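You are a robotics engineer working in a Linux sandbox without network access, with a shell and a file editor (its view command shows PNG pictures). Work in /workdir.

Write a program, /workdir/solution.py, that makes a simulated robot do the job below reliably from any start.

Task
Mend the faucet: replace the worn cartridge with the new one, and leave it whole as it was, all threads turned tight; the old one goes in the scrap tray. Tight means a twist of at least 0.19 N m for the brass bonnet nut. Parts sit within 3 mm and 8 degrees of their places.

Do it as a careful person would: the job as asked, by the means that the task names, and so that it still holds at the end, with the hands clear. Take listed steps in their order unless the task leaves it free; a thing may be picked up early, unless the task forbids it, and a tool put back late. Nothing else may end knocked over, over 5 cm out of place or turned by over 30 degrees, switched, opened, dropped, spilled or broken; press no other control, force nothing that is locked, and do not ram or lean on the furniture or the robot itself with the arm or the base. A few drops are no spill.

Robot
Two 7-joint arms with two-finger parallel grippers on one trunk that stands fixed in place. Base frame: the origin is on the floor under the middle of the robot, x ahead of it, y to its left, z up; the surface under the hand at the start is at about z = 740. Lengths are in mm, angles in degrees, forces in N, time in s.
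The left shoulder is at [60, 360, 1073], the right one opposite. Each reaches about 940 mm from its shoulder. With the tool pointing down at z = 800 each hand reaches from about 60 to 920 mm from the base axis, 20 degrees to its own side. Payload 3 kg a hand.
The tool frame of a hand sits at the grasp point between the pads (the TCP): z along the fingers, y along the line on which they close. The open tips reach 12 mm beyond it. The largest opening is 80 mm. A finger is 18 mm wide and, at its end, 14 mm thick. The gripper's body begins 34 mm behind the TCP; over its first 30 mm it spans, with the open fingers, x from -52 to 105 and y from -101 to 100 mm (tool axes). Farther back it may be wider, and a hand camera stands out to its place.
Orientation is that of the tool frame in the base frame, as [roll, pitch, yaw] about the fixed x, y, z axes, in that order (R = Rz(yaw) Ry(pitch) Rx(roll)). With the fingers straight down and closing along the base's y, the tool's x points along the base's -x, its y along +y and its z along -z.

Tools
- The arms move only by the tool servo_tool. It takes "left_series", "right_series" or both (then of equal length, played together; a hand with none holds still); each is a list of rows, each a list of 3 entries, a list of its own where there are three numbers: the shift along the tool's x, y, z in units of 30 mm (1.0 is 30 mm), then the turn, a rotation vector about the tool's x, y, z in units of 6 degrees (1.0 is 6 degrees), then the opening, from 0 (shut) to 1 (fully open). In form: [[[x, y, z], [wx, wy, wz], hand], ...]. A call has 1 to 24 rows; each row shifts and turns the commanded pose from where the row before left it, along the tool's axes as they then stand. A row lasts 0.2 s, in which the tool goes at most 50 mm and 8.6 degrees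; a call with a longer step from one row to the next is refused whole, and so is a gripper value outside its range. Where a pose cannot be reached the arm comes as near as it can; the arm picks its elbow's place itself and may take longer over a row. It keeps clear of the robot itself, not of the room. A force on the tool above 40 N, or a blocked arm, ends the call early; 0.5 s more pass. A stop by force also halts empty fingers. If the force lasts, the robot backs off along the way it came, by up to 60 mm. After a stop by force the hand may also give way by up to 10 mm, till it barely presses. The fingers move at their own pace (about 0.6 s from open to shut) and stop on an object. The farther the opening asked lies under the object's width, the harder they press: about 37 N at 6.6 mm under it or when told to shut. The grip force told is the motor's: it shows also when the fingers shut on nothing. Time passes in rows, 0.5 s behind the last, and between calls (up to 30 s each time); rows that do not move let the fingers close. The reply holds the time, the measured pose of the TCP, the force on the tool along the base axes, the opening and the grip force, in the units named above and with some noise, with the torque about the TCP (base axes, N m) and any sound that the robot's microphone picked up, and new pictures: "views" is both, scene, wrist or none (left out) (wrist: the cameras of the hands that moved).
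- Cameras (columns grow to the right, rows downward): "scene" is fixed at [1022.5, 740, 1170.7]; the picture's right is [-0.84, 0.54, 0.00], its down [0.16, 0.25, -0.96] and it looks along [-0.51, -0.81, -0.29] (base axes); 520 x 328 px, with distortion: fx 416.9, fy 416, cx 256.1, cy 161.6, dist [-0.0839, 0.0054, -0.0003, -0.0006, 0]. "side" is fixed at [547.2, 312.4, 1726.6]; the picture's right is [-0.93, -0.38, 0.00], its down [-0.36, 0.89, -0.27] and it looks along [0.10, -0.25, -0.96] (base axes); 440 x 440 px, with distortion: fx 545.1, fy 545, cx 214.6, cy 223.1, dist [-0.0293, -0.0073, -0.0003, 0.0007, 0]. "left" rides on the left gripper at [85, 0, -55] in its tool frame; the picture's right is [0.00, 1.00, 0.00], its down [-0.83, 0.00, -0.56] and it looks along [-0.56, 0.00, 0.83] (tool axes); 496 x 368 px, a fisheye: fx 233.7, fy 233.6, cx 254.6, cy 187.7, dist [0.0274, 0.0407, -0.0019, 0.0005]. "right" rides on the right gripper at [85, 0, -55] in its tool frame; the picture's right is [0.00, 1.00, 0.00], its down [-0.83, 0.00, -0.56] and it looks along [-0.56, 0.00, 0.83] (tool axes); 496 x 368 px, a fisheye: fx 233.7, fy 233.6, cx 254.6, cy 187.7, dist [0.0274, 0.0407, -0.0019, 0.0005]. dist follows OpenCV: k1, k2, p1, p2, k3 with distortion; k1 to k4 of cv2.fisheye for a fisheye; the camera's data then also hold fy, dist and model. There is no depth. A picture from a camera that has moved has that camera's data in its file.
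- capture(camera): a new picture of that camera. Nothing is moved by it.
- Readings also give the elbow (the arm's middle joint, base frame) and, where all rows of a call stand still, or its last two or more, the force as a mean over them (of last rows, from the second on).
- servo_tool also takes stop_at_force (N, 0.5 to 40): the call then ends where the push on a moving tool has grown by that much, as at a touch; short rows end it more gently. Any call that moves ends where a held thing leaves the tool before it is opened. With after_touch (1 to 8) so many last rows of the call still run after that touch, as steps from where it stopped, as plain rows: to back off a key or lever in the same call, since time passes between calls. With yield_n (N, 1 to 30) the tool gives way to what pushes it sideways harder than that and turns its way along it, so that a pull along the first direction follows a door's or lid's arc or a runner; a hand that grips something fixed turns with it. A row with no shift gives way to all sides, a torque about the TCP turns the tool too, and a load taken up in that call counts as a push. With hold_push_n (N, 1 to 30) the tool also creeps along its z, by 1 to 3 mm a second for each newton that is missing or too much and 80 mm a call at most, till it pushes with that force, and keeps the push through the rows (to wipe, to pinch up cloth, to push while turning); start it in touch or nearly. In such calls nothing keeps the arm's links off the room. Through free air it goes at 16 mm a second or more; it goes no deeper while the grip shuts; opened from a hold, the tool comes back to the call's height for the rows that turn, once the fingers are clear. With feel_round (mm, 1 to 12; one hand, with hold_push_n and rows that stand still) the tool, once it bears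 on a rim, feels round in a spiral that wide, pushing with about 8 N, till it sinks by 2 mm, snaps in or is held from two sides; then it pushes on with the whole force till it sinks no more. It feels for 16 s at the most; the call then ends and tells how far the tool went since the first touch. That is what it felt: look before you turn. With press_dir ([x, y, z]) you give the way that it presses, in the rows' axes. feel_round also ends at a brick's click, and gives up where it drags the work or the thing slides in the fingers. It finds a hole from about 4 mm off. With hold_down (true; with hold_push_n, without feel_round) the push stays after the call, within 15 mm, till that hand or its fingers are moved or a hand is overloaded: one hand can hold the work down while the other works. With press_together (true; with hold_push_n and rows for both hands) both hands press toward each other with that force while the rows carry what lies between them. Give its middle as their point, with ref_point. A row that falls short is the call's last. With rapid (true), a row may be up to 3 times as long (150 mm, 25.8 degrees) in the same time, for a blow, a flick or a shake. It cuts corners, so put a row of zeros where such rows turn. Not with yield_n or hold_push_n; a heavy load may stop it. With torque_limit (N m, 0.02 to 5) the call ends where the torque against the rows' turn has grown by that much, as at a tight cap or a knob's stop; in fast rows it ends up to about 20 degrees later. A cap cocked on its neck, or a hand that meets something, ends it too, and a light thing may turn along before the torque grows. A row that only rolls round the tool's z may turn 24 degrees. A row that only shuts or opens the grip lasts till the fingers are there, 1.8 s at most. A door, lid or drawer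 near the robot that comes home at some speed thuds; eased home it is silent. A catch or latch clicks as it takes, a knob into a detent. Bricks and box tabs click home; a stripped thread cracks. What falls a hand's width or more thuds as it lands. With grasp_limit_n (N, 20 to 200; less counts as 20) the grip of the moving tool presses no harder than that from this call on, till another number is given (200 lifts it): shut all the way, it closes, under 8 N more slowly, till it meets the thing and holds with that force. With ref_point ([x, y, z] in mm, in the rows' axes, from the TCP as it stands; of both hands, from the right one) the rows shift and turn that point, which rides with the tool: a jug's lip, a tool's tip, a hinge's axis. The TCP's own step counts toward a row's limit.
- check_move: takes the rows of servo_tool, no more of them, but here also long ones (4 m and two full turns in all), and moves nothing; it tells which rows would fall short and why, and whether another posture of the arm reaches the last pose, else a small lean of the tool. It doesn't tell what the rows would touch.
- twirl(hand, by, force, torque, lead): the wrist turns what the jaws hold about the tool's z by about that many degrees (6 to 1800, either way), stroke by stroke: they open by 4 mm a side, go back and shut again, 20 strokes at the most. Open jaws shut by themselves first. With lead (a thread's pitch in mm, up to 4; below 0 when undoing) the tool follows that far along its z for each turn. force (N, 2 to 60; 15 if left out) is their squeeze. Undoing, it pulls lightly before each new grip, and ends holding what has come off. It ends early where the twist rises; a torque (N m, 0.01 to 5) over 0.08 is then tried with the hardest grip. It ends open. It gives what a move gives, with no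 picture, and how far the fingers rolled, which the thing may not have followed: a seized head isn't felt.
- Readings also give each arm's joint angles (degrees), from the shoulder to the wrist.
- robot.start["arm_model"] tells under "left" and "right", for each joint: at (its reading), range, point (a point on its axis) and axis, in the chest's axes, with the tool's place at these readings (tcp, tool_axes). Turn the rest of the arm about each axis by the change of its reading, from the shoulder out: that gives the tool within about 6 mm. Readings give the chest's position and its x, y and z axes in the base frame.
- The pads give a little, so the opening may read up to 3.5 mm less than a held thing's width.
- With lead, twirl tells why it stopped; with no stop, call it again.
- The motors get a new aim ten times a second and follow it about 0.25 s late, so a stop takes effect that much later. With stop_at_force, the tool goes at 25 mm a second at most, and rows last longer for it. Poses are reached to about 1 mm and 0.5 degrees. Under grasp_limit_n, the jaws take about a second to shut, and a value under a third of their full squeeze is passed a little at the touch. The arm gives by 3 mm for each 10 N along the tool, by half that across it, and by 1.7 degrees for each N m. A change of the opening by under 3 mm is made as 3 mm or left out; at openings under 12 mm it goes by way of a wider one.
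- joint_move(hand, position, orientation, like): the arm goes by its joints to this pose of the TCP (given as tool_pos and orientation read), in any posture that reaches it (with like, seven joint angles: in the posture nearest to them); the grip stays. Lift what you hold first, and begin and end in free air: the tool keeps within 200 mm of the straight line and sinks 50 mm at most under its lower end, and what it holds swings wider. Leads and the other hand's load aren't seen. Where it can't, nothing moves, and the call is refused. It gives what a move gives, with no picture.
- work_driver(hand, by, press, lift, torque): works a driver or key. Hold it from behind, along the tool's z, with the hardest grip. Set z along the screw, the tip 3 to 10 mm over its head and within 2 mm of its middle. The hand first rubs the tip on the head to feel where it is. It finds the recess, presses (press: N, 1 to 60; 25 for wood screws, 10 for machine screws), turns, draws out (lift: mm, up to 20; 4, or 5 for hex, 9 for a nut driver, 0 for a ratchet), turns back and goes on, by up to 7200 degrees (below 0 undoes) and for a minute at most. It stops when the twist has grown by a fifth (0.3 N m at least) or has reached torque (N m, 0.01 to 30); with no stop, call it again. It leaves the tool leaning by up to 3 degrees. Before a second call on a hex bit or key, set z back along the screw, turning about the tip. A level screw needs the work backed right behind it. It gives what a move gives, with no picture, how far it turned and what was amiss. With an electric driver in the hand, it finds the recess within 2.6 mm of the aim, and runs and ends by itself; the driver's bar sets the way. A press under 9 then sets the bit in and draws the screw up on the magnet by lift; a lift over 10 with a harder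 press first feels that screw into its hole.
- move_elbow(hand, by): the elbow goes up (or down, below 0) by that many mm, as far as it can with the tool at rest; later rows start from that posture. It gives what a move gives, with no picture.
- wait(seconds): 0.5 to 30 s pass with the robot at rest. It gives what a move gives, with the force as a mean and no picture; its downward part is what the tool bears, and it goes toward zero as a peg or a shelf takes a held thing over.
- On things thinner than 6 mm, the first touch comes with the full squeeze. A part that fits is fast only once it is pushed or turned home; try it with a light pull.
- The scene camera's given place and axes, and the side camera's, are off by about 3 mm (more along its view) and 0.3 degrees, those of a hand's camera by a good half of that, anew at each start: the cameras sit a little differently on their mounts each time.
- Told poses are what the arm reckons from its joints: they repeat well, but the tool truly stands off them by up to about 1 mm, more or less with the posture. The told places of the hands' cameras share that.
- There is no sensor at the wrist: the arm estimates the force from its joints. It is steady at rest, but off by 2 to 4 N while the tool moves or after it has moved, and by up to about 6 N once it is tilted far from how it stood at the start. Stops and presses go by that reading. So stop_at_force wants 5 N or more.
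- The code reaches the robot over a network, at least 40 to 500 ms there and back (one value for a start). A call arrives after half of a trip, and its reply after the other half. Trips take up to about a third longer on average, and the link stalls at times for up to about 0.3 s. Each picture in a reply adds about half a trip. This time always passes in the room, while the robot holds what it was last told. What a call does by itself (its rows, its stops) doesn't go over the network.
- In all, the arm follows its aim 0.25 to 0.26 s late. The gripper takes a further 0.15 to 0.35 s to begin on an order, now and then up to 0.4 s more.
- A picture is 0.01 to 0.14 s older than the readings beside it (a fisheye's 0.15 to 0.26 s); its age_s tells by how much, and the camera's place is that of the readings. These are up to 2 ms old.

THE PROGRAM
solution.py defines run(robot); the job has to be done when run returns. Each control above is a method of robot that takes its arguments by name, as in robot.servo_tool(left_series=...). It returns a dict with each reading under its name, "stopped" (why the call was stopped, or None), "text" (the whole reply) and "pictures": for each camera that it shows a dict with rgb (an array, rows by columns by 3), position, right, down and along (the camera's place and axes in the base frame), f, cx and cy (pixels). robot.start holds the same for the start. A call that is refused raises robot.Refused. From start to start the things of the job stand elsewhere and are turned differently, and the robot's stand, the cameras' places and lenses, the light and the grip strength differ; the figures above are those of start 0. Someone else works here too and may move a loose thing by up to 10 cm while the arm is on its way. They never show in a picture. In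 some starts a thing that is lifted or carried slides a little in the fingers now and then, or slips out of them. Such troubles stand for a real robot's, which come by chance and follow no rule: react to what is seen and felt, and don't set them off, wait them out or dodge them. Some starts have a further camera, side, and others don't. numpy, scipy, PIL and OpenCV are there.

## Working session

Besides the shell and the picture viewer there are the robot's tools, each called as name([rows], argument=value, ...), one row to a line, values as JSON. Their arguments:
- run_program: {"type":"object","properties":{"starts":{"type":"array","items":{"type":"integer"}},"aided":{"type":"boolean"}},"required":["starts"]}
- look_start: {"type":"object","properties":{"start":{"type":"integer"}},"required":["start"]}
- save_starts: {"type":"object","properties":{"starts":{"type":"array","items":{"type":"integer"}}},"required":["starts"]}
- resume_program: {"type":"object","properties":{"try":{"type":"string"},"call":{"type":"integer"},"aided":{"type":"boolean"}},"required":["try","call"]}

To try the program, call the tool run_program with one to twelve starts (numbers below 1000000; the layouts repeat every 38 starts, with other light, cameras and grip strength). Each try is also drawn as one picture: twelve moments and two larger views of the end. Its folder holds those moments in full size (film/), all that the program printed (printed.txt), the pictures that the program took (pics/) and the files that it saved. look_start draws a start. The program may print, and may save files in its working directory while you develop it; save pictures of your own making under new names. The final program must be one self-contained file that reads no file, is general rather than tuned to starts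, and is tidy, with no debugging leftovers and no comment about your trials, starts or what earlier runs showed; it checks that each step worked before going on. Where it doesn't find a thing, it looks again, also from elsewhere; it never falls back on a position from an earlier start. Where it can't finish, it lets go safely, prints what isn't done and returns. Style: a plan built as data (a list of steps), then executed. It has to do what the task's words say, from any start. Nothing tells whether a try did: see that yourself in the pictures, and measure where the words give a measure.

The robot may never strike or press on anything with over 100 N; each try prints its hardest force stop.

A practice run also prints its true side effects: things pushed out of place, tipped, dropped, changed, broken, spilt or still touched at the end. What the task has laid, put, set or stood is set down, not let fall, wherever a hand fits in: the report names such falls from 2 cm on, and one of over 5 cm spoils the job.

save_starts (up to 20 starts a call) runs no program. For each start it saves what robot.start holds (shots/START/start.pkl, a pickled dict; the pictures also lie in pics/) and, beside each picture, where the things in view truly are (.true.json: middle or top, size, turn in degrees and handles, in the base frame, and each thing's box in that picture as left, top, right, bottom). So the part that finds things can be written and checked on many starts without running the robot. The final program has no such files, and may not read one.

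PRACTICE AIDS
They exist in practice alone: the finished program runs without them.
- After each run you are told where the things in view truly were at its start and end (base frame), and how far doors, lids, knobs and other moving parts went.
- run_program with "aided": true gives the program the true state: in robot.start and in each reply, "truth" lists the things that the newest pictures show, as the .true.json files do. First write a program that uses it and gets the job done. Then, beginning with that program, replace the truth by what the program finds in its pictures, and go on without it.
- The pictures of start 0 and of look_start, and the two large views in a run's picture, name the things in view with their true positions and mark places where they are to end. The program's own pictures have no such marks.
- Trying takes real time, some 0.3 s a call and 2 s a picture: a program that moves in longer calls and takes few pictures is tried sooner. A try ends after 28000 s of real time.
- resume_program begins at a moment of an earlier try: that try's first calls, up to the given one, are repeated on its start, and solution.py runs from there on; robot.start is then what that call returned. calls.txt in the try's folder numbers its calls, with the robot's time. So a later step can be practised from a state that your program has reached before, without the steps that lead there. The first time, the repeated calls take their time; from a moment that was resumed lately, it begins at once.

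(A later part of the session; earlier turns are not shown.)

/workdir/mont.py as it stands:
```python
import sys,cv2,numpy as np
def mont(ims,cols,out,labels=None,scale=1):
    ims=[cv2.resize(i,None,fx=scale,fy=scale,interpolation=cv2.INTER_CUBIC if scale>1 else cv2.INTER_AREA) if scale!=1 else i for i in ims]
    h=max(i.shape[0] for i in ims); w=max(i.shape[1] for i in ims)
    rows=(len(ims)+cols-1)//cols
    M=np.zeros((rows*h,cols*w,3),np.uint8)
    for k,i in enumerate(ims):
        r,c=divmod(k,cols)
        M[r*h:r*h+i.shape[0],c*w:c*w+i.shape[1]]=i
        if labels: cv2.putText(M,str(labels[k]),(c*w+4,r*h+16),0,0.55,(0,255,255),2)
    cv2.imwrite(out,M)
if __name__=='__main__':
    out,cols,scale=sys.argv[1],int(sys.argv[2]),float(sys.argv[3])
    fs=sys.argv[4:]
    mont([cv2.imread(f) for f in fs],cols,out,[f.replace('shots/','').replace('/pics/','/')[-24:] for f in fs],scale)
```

View /workdir/view/a.png

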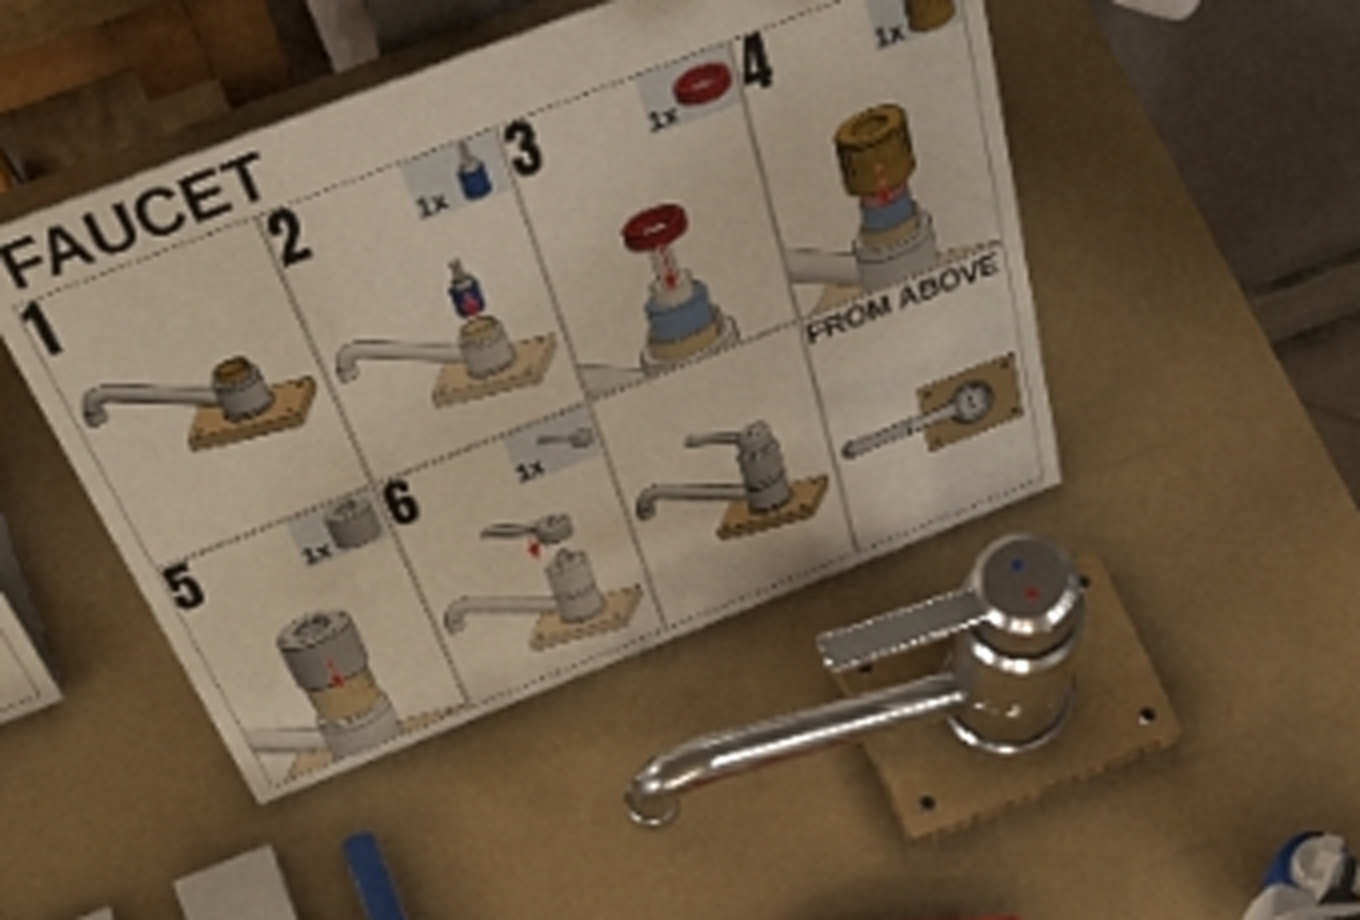

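View /workdir/view/side.png

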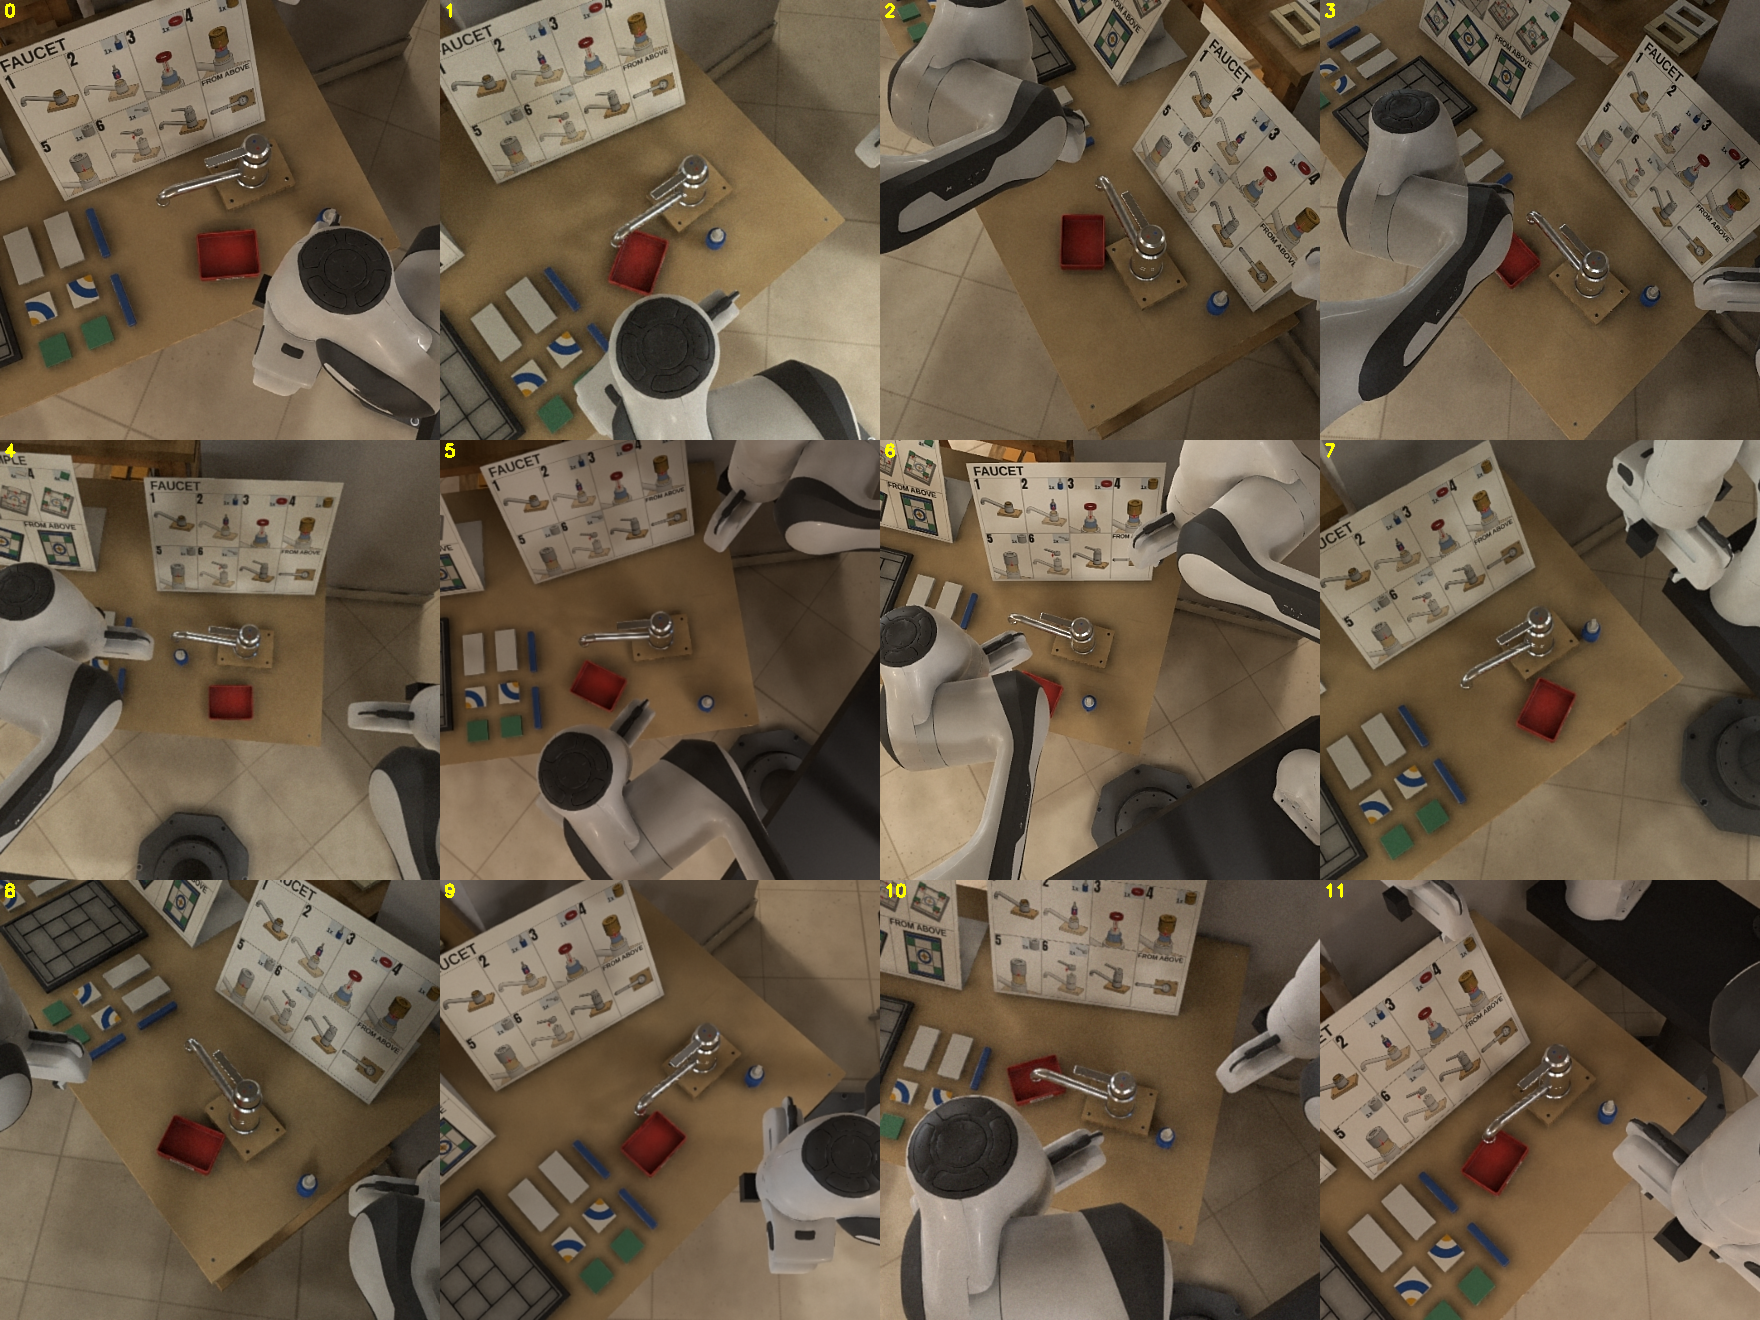

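View /workdir/view/scene.png

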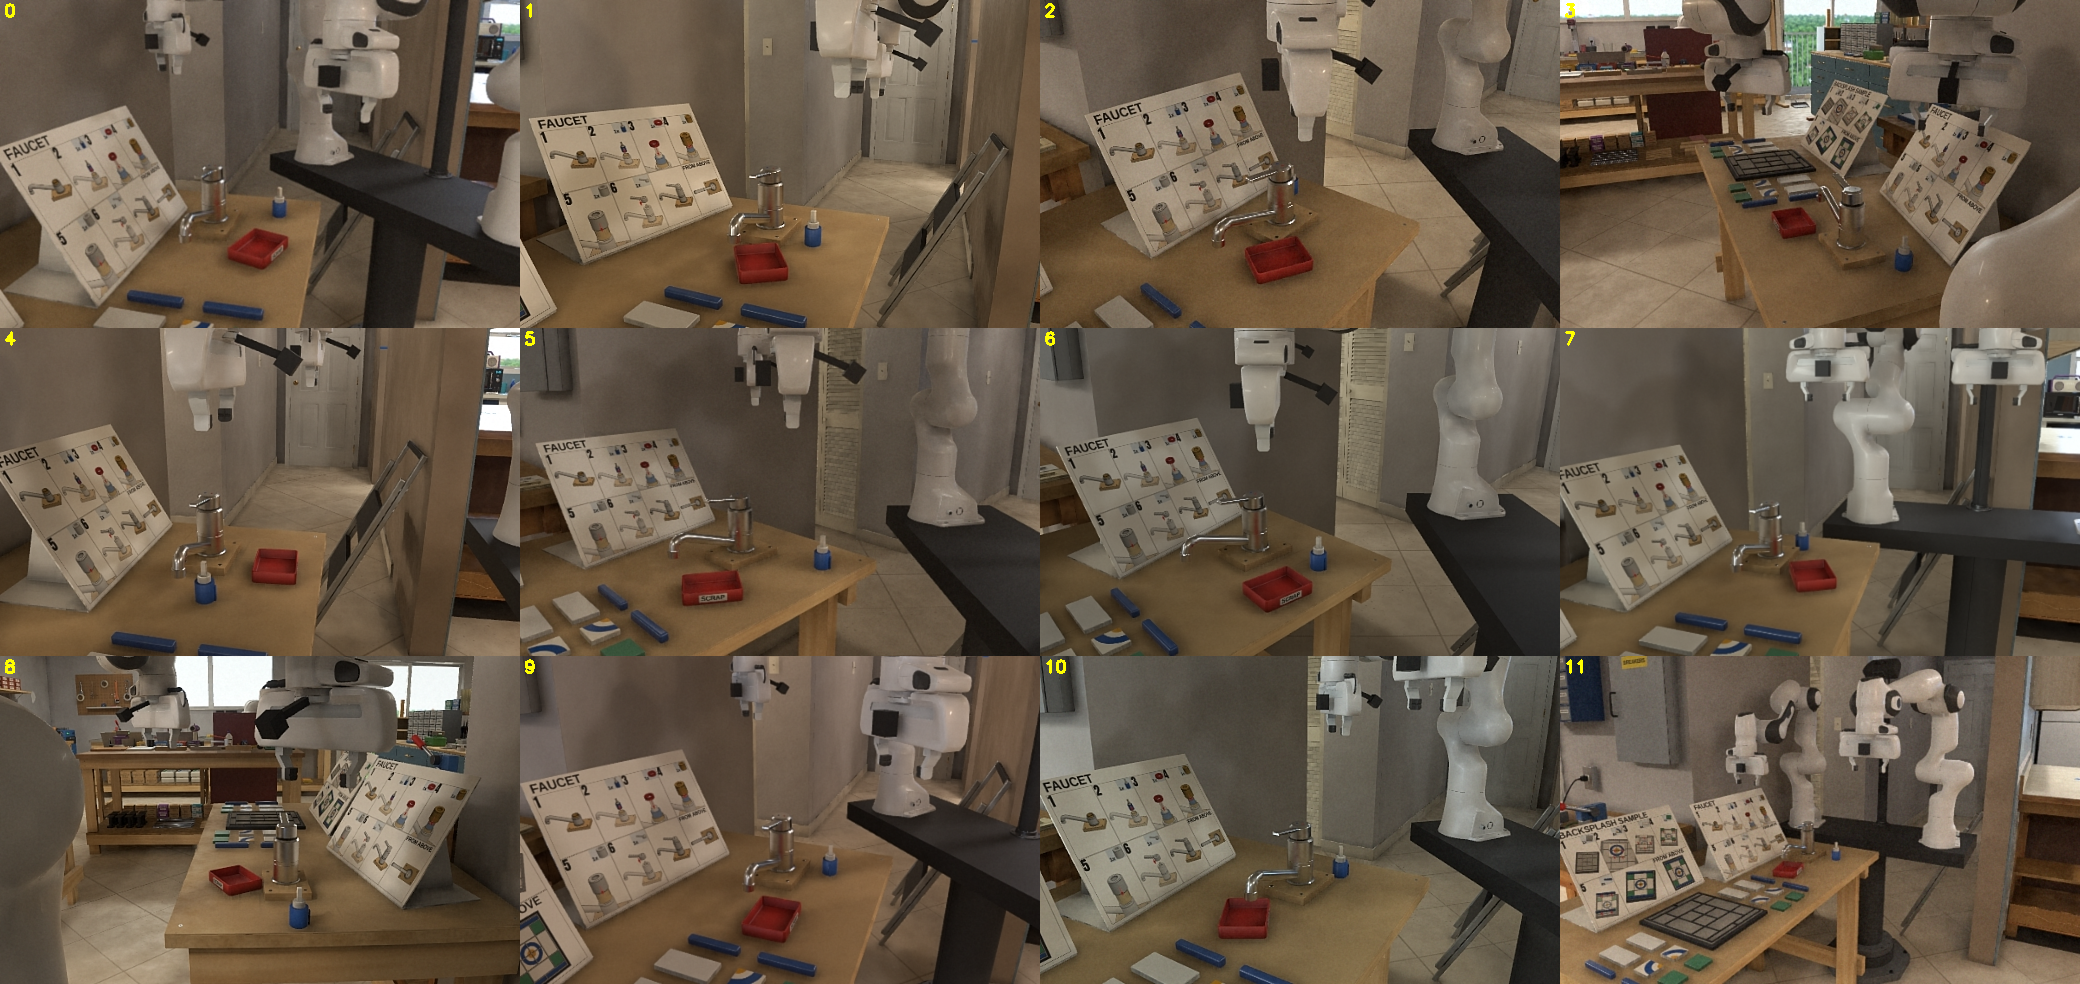

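```bash
cd /workdir; python3 - <<'E'
import pickle,numpy as np,json,glob
for s in range(38):
    d=pickle.load(open(f'shots/{s}/start.pkl','rb'))
    th={}
    for f in glob.glob(f'shots/{s}/pics/*.true.json'):
        for t in json.load(open(f))['things']:
            if 'centre' in t: th[t['name']]=t
    L=np.array(d['arm_model']['left']['point'][0])[:2];R=np.array(d['arm_model']['right']['point'][0])[:2]
    o=f"{s} {L} {d['chest position']} "
    for n in ['chrome dome','new cartridge','scrap tray']:
        if n in th:
            c=np.array(th[n]['centre'][:2]); o+=f" | {n[:6]} L{np.linalg.norm(c-L):.0f} R{np.linalg.norm(c-R):.0f}"
    p=d['pictures']['left']
    print(o, p['f'],p['cx'],p['cy'])
E
cat > lib.py <<'E'
import numpy as np, cv2
from scipy.spatial.transform import Rotation as Rot
def rpy(o): return Rot.from_euler('xyz',o,degrees=True).as_matrix()
def down(heading,tilt=0.0):
    """tool down; camera looks toward `heading`; tilt>0 swings the fingers toward heading"""
    return Rot.from_euler('z',heading,degrees=True).as_matrix()@Rot.from_euler('y',-tilt,degrees=True).as_matrix()@np.diag([-1.,1,-1])
class Arm:
    def __init__(s,robot,name):
        s.robot=robot; s.name=name; s.last=robot.start; s.open=s.gap/80
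    @property
    def pos(s): return np.array(s.last[s.name+'_tool_pos'],float)
    @property
    def R(s): return rpy(s.last[s.name+'_orientation'])
    @property
    def gap(s): return s.last[s.name+'_finger_gap']
    @property
    def force(s): return np.array(s.last[s.name+'_wrist_force'])
    def show(s,tag=''):
        l=s.last;n=s.name
        print(tag,'t',l['time_s'],'pos',l[n+'_tool_pos'],'ori',l[n+'_orientation'],'F',l[n+'_wrist_force'],'T',l[n+'_torque'],'gap',l[n+'_finger_gap'],'grip',l[n+'_grip_force'],'stop',l['stopped'])
    def rows(s,pos,R,step=40.,turn=8.,n=None):
        p0,R0=s.pos,s.R
        pos=np.array(pos,float); rv=Rot.from_matrix(R0.T@R).as_rotvec()
        n=n or max(1,int(np.ceil(max(np.linalg.norm(pos-p0)/step,np.degrees(np.linalg.norm(rv))/turn))))
        out=[]
        for i in range(n):
            Ri=R0@Rot.from_rotvec(rv*i/n).as_matrix()
            out.append([list(Ri.T@(pos-p0)/n/30),list(np.degrees(rv)/n/6),s.open])
        return out
    def servo(s,rows,**k):
        s.last=s.robot.servo_tool(**{s.name+'_series':[[list(map(float,r[0])),list(map(float,r[1])),float(r[2])] for r in rows]},**k); return s.last
    def move(s,pos,R=None,opening=None,step=40.,turn=8.,n=None,**k):
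        if opening is not None: s.open=opening/80
        R=s.R if R is None else R
        rows=s.rows(pos,R,step,turn,n)
        for i in range(0,len(rows),24):
            s.servo(rows[i:i+24],**k)
            if s.last['stopped']: break
        return s.last
    def grip(s,opening,**k):
        s.open=opening/80
        return s.servo([[[0,0,0],[0,0,0],s.open]]*1,**k)
    def shot(s,cam=None):
        return s.robot.capture(camera=cam or s.name)['pictures'][cam or s.name]
E
cat > solution.py <<'E'
import sys; sys.path.insert(0,'/workdir')
from lib import *
def run(robot):
    a=Arm(robot,'right')
    F=np.array([619,-60.]); C=np.array([454,-26.])
    print(robot.start['truth'][:1])
    a.move([*F,1000],down(0)); a.show(); print(a.last['text'])
    r=robot.capture(camera='right'); print(r.keys()); print(r['text'])
    a.move([*F,930],down(0)); a.show(); a.shot()
    a.move([*F,930],down(-45)); a.show(); a.shot()
    a.move([*F,930],down(45)); a.show(); a.shot()
    a.move([*F,1000],down(0)); a.show()
    a.move([*C,1000],down(0)); a.show(); a.shot()
    a.move([*C,840],down(0)); a.show(); a.shot()
    a.move([*C,840],down(60)); a.show(); a.shot()
    a.move([*C,840],down(-60)); a.show(); a.shot()
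    a.move([*C,800],down(-60)); a.show(); a.shot()
    a.move([*C,800],down(60)); a.show(); a.shot()
    a.move([*C,1050],down(0)); a.show()
    a.move([740,-130,1030],down(-44,10)); a.show(); a.shot()
    a.move([800,-70,1030],down(-44,10)); a.show(); a.shot()
E
```

```text
0 [ 60. 360.] [0.0, -0.0, 1073.0]  | chrome L699 R634 | new ca L552 R517 | scrap  L599 R713 233.7 254.6 187.7
1 [ 60. 360.] [0.1, -0.0, 1073.0]  | chrome L857 R764 | new ca L757 R675 | scrap  L738 R794 233.7 254.6 187.7
2 [ 60. 360.] [-0.1, 0.0, 1073.0]  | chrome L672 R719 | new ca L724 R617 | scrap  L636 R811 233.7 254.6 187.7
3 [ 60. 360.] [0.0, 0.1, 1073.2]  | chrome L659 R671 | new ca L716 R591 | scrap  L636 R815 233.7 254.6 187.7
4 [ 60. 360.] [-0.0, -0.0, 1073.0]  | chrome L857 R764 | new ca L743 R795 | scrap  L723 R640 233.7 254.6 187.7
5 [ 60. 360.] [0.0, -0.0, 1072.8]  | chrome L699 R634 | new ca L519 R523 | scrap  L646 R770 233.7 254.6 187.7
6 [ 60. 360.] [-0.0, -0.0, 1073.0]  | chrome L699 R634 | new ca L548 R552 | scrap  L561 R683 233.7 254.6 187.7
7 [ 60. 360.] [0.1, -0.1, 1072.9]  | chrome L991 R467 | new ca L909 R355 | scrap  L917 R510 233.7 254.6 187.7
8 [ 60. 360.] [0.0, -0.0, 1073.1]  | chrome L798 R669 | new ca L806 R521 | scrap  L689 R651 233.7 254.6 187.7
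9 [ 60. 360.] [-0.0, 0.0, 1073.2]  | chrome L699 R634 | new ca L589 R564 | scrap  L699 R815 233.7 254.6 187.7
10 [ 60. 360.] [0.2, -0.0, 1073.0]  | chrome L748 R650 | new ca L694 R533 233.7 254.6 187.7
11 [ 60. 360.] [-0.2, -0.1, 1073.1]  | chrome L619 R517 | new ca L520 R566 233.7 254.6 187.7
12 [ 60. 360.] [0.0, 0.0, 1073.0]  | chrome L798 R669 | new ca L687 R611 | scrap  L711 R760 233.7 254.6 187.7
13 [ 60. 360.] [0.1, -0.0, 1072.9]  | chrome L798 R669 | new ca L879 R734 | scrap  L768 R841 233.7 254.6 187.7
14 [ 60. 360.] [0.2, 0.1, 1072.9]  | chrome L699 R634 | new ca L621 R613 | scrap  L603 R726 233.7 254.6 187.7
15 [ 60. 360.] [0.0, -0.1, 1072.8]  | chrome L798 R669 | new ca L919 R729 | scrap  L793 R847 233.7 254.6 187.7
16 [ 60. 360.] [-0.0, -0.1, 1073.2]  | chrome L649 R621 | new ca L629 R503 | scrap  L518 R498 233.7 254.6 187.7
17 [ 60. 360.] [0.0, 0.0, 1072.9]  | chrome L807 R803 | new ca L786 R678 | scrap  L662 R753 233.7 254.6 187.7
18 [ 60. 360.] [0.1, -0.0, 1073.1]  | chrome L719 R730 | new ca L542 R548 | scrap  L650 R885 233.7 254.6 187.7
19 [ 60. 360.] [0.0, 0.2, 1073.0]  | chrome L659 R671 | new ca L745 R855 | scrap  L616 R802 233.7 254.6 187.7
20 [ 60. 360.] [0.0, 0.1, 1073.1]  | chrome L857 R764 | new ca L773 R783 | scrap  L672 R690 233.7 254.6 187.7
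21 [ 60. 360.] [-0.1, -0.1, 1072.9]  | chrome L798 R669 | new ca L715 R498 | scrap  L697 R711 233.7 254.6 187.7
22 [ 60. 360.] [-0.1, 0.1, 1073.0]  | chrome L649 R621 | new ca L567 R504 | scrap  L597 R790 233.7 254.6 187.7
23 [ 60. 360.] [0.1, 0.1, 1073.0]  | chrome L659 R671 | new ca L531 R579 | scrap  L561 R787 233.7 254.6 187.7
24 [ 60. 360.] [0.1, 0.0, 1073.0]  | chrome L659 R671 | new ca L721 R630 | scrap  L562 R732 233.7 254.6 187.7
25 [ 60. 360.] [-0.0, 0.1, 1073.0]  | chrome L649 R621 | new ca L526 R644 | scrap  L644 R765 233.7 254.6 187.7
26 [ 60. 360.] [0.1, 0.1, 1073.0]  | chrome L659 R671 | new ca L727 R607 | scrap  L649 R822 233.7 254.6 187.7
27 [ 60. 360.] [-0.2, -0.1, 1073.1]  | chrome L756 R697 | new ca L834 R609 | scrap  L657 R718 233.7 254.6 187.7
28 [ 60. 360.] [-0.0, 0.0, 1073.2]  | chrome L756 R697 | new ca L678 R555 | scrap  L760 R878 233.7 254.6 187.7
29 [ 60. 360.] [0.1, 0.1, 1073.0]  | chrome L748 R650 | new ca L592 R627 | scrap  L699 R766 233.7 254.6 187.7
30 [ 60. 360.] [-0.2, 0.0, 1073.1]  | chrome L699 R634 | new ca L683 R543 | scrap  L658 R741 233.7 254.6 187.7
31 [ 60. 360.] [0.1, 0.1, 1072.9]  | chrome L748 R650 | new ca L687 R758 | scrap  L797 R848 233.7 254.6 187.7
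32 [ 60. 360.] [0.2, -0.0, 1073.1]  | chrome L748 R650 | new ca L754 R532 | scrap  L644 R725 233.7 254.6 187.7
33 [ 60. 360.] [-0.0, -0.0, 1073.0]  | chrome L699 R634 | new ca L650 R769 | scrap  L549 R633 233.7 254.6 187.7
34 [ 60. 360.] [0.1, 0.1, 1073.2]  | chrome L798 R669 | new ca L652 R542 | scrap  L690 R763 233.7 254.6 187.7
35 [ 60. 360.] [-0.1, -0.0, 1073.1]  | chrome L798 R669 | new ca L707 R586 | scrap  L712 R763 233.7 254.6 187.7
36 [ 60. 360.] [-0.2, -0.1, 1073.0]  | chrome L748 R650 | new ca L779 R577 | scrap  L620 R633 233.7 254.6 187.7
37 [ 60. 360.] [0.1, 0.1, 1073.1]  | chrome L699 R634 | new ca L617 R579 | scrap  L616 R716 233.7 254.6 187.7
```

run_program(starts=[0], aided=true)

```text
start 0: the program ran to its end; ended at 37 s after 26 calls; force stops 0; side effects: none; picture: runs/003_start0/film.png
truly, at the start (base frame, mm): new cartridge middle [454.0, -26.0, 777.0], turned 97.0 degrees; faucet lever middle [644.0, -35.0, 879.0], turned -135.0 degrees; chrome dome middle [619.0, -60.0, 834.0], turned -135.0 degrees; scrap tray top [601.0, 104.0, 744.0], turned -153.0 degrees; scrap tray middle [601.0, 104.0, 752.0], turned -153.0 degrees; faucet leaflet middle [849.0, -96.0, 873.0], turned -134.0 degrees; blue liner tile middle [745.0, 250.0, 748.0], turned -45.0 degrees; green tile middle [764.0, 320.0, 745.0], turned -135.0 degrees
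truly, at the end (base frame, mm): new cartridge middle [454.0, -26.0, 777.0], turned 97.0 degrees; faucet lever middle [644.0, -35.0, 879.0], turned -135.0 degrees; chrome dome middle [619.0, -60.0, 834.0], turned -135.0 degrees; scrap tray top [601.0, 104.0, 744.0], turned -153.0 degrees; faucet leaflet middle [849.0, -96.0, 873.0], turned -134.0 degrees; scrap tray middle [601.0, 104.0, 752.0], turned -153.0 degrees; blue liner tile middle [841.0, 155.0, 748.0], turned -45.0 degrees; blue liner tile middle [745.0, 250.0, 748.0], turned -45.0 degrees; long white tile middle [894.0, 190.0, 745.0], turned -45.0 degrees; green tile middle [764.0, 320.0, 745.0], turned -135.0 degrees; patterned tile middle [820.0, 264.0, 745.0], turned 45.0 degrees

left_tool_pos: [483.4, 204.1, 1040.6]
left_orientation: [180.0, -0.1, 180.0]
left_wrist_force: [-0.9, -1.1, 0.7]
left_torque: [0.08, -0.11, -0.01]
left_finger_gap: 80.0
left_grip_force: 0.1
left_joint angles: [13.1, -14.5, 6.9, 139.3, 2.1, 55.2, 18.6]
left_elbow: [58.0, 350.0, 1398.9]
right_tool_pos: [618.9, -59.6, 1000.5]
right_orientation: [-179.9, 0.0, 179.9]
right_wrist_force: [1.0, 1.3, 0.7]
right_torque: [-0.18, -0.06, 0.07]
right_finger_gap: 80.0
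right_grip_force: 0.1
right_joint angles: [17.8, 19.0, 11.6, 104.0, -4.5, 57.4, 31.3]
right_elbow: [226.0, -289.1, 1345.0]
right joints allow a turn about the tool's z of: [90.0, -270.0]
chest position: [-0.1, -0.1, 1073.0]
chest axes: [[1.0, 0.0, 0.0001], [0.0, 1.0, 0.0001], [-0.0001, -0.0001, 1.0]]
dict_keys(['stopped', 'text', 'taken', 'truth', 'pictures'])
taken
 t 3.6 pos [618.6, -60.3, 929.5] ori [180.0, 0.0, -180.0] F [1.1, 0.6, 0.9] T [-0.1, 0.07, 0.12] gap 80.0 grip 0.0 stop None
 t 6.0 pos [620.2, -59.8, 930.0] ori [179.9, -0.1, 135.0] F [1.0, 0.2, 1.5] T [-0.06, -0.06, 0.04] gap 80.0 grip 0.0 stop None
 t 9.6 pos [618.1, -59.7, 929.9] ori [-179.9, -0.1, -134.8] F [1.4, 1.4, -0.8] T [-0.04, 0.03, 0.13] gap 80.0 grip 0.1 stop None
 t 12.0 pos [619.9, -60.8, 999.9] ori [179.7, 0.0, 179.7] F [2.1, 0.9, -0.6] T [-0.04, 0.18, 0.04] gap 80.0 grip 0.0 stop None
 t 13.9 pos [453.4, -26.7, 1000.7] ori [-179.9, 0.0, -180.0] F [1.6, 0.8, -1.4] T [-0.07, 0.03, 0.05] gap 80.0 grip 0.0 stop None
 t 16.1 pos [453.3, -25.1, 839.6] ori [-179.9, -0.1, -180.0] F [1.3, 2.0, 0.3] T [-0.09, 0.03, -0.01] gap 80.0 grip 0.1 stop None
 t 18.9 pos [454.6, -26.4, 840.0] ori [-179.7, -0.1, -119.7] F [1.3, 1.4, -0.1] T [-0.14, 0.04, 0.06] gap 80.0 grip 0.1 stop None
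 t 23.3 pos [454.6, -26.6, 839.9] ori [-179.9, -0.1, 119.7] F [0.4, -0.3, -0.2] T [-0.01, -0.07, 0.07] gap 80.0 grip 0.0 stop None
 t 24.8 pos [454.1, -25.5, 801.0] ori [179.9, -0.3, 120.3] F [0.4, 1.0, 0.1] T [-0.05, -0.12, 0.07] gap 80.0 grip 0.1 stop None
 t 29.1 pos [453.9, -25.3, 798.1] ori [-179.7, 0.0, -120.1] F [1.8, 1.0, 0.4] T [-0.1, 0.06, 0.0] gap 80.0 grip 0.1 stop None
 t 31.9 pos [454.7, -27.5, 1050.7] ori [179.9, -0.4, 179.9] F [0.6, 0.5, -0.1] T [-0.05, -0.02, 0.02] gap 80.0 grip 0.0 stop None
 t 34.4 pos [740.1, -128.6, 1030.9] ori [179.8, 10.1, 136.0] F [0.2, 1.4, -1.5] T [-0.21, -0.14, 0.02] gap 80.0 grip 0.1 stop None
 t 36.4 pos [799.5, -69.9, 1030.7] ori [179.9, 10.1, 136.1] F [2.0, 1.1, 0.1] T [-0.06, 0.12, 0.05] gap 80.0 grip 0.1 stop None
```

```bash
cd /workdir; ls runs/003_start0 runs/003_start0/pics; cat runs/003_start0/calls.txt | head -8; cat runs/003_start0/printed.txt | head -5; python3 mont.py view/a.png 2 2 $(ls runs/003_start0/pics/*right.png | sed -n 2,5p)
```

```text
runs/003_start0:
calls.txt
film
film.png
pics
printed.txt
solution.py

runs/003_start0/pics:
000_left.json
000_left.png
000_right.json
000_right.png
000_scene.json
000_scene.png
000_side.json
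000_side.png
002_right.json
002_right.png
004_right.json
004_right.png
007_right.json
007_right.png
009_right.json
009_right.png
013_right.json
013_right.png
015_right.json
015_right.png
018_right.json
018_right.png
020_right.json
020_right.png
023_right.json
023_right.png
025_right.json
025_right.png
029_right.json
029_right.png
031_right.json
031_right.png
1 1.9 s servo_tool
2 2.2 s capture
3 3.6 s servo_tool
4 3.9 s capture
5 6.0 s servo_tool
6 6.3 s capture
7 9.6 s servo_tool
8 9.9 s capture
[{'name': 'new cartridge', 'centre': [454.0, -26.0, 777.0], 'size': [35.0, 38.0, 74.0], 'yaw': 97.0, 'tilt': 0, 'foot_top_z': [740.0, 814.0]}]
 t 1.9 pos [618.9, -59.6, 1000.5] ori [-179.9, 0.0, 179.9] F [1.0, 1.3, 0.7] T [-0.18, -0.06, 0.07] gap 80.0 grip 0.1 stop None
time_s: 1.9
left_tool_pos: [483.4, 204.1, 1040.6]
left_orientation: [180.0, -0.1, 180.0]
```

View /workdir/view/a.png

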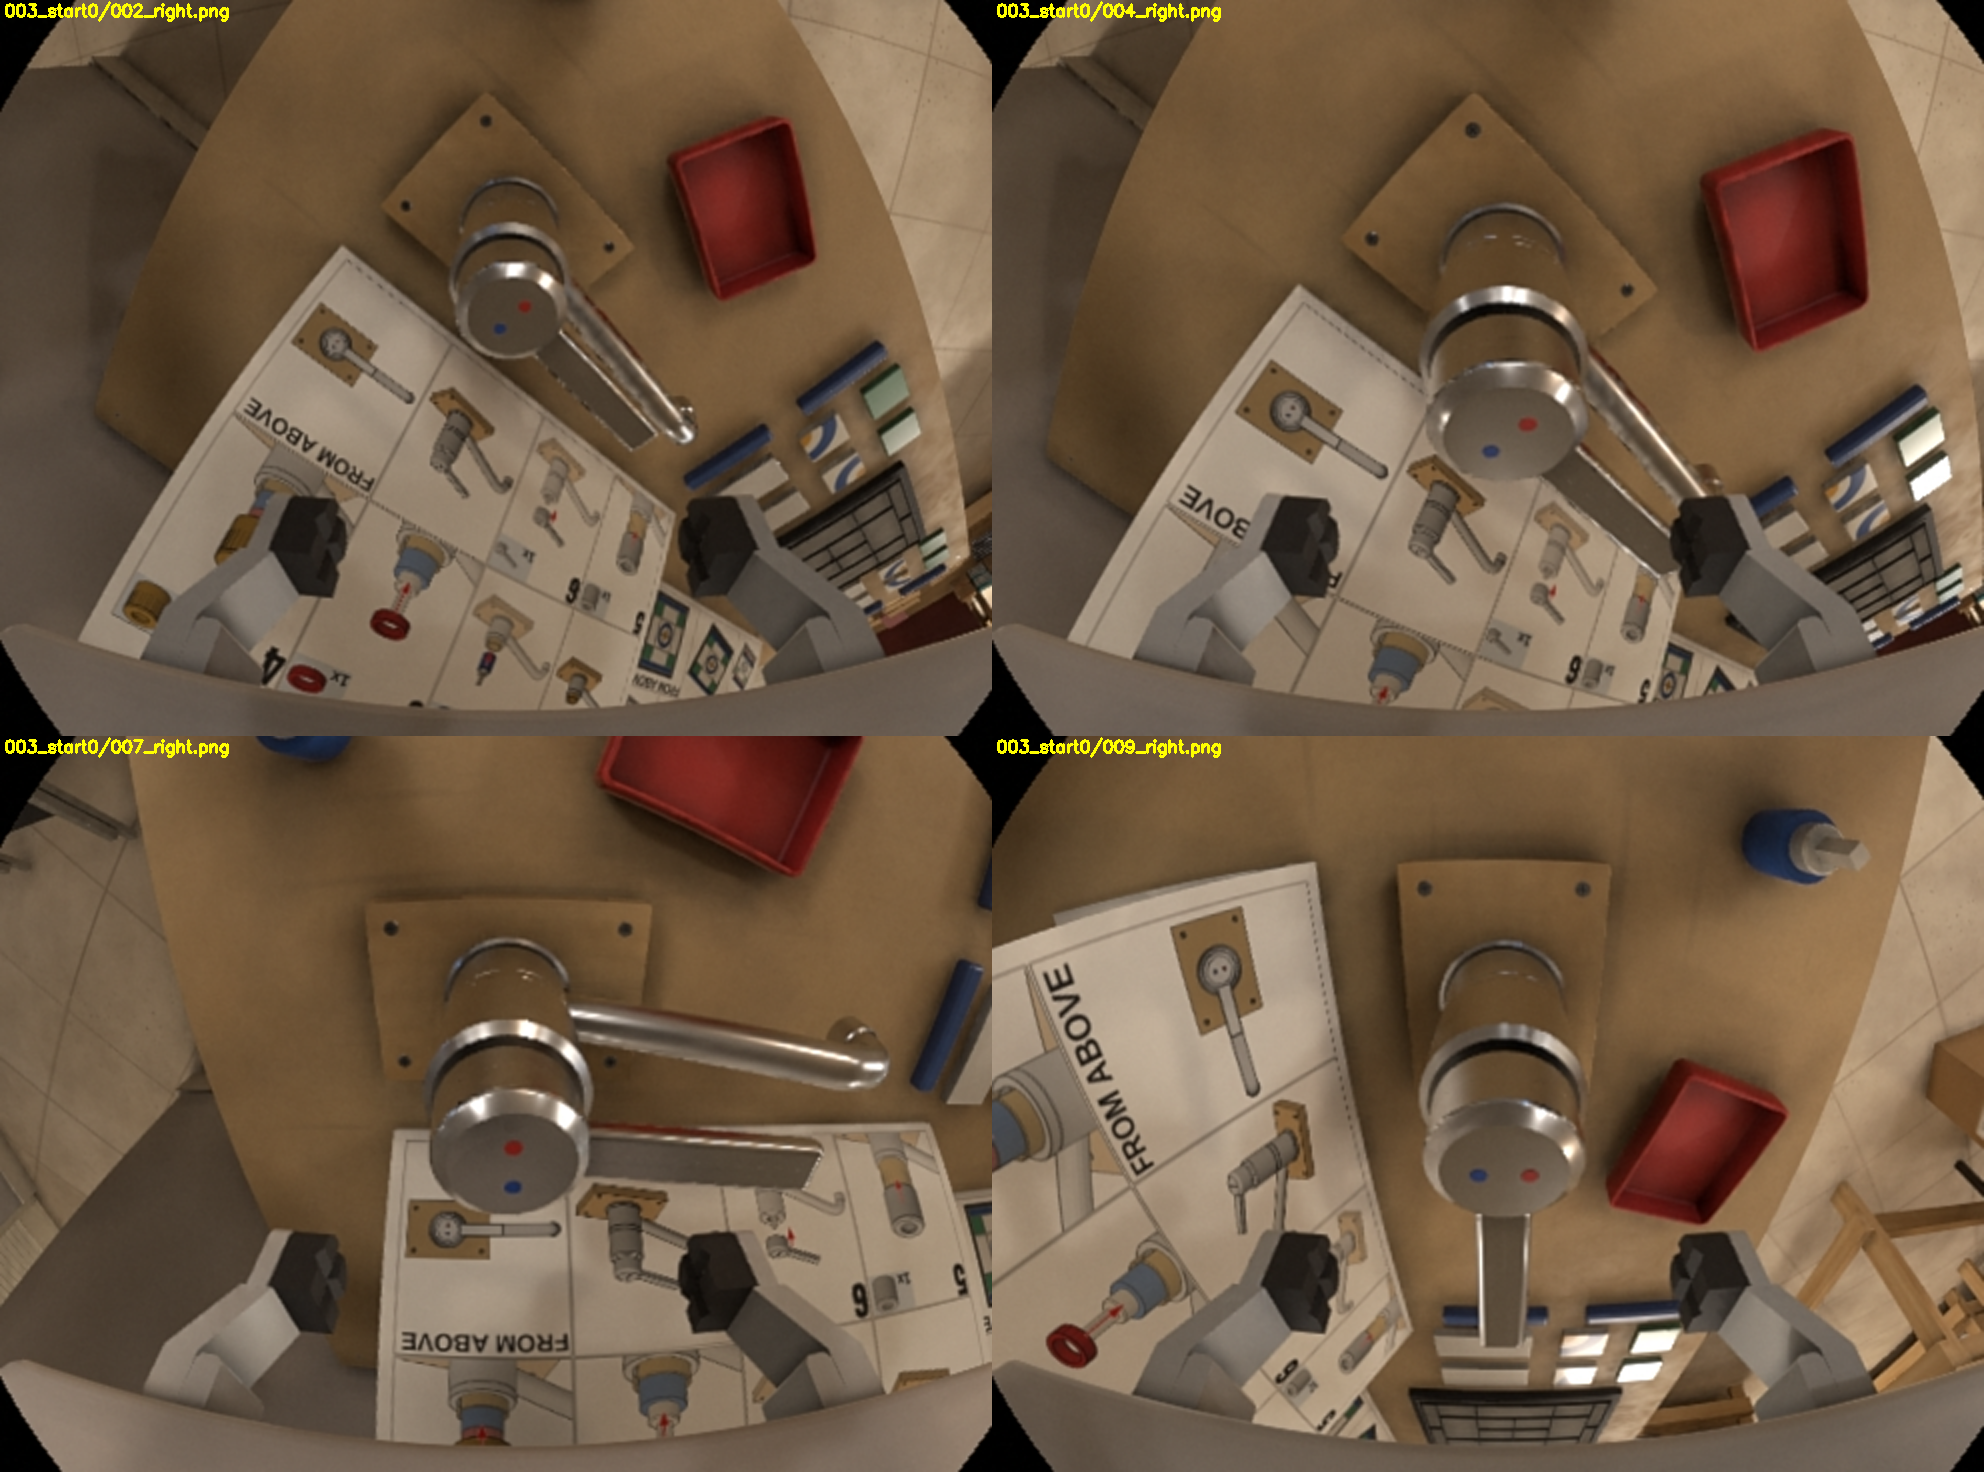

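```bash
cd /workdir; python3 - <<'E'
import cv2
from mont import mont
p='runs/003_start0/pics/'
ims=[cv2.imread(p+f'{n:03d}_right.png')[110:310,155:355] for n in (15,18,20,23,25)]
mont(ims,3,'view/a.png',scale=3)
ims=[cv2.rotate(cv2.imread(p+f'{n:03d}_right.png')[60:340,60:440],cv2.ROTATE_180) for n in (29,31)]
mont(ims,2,'view/b.png',scale=2.6)
E
```

```text
(no output)
```

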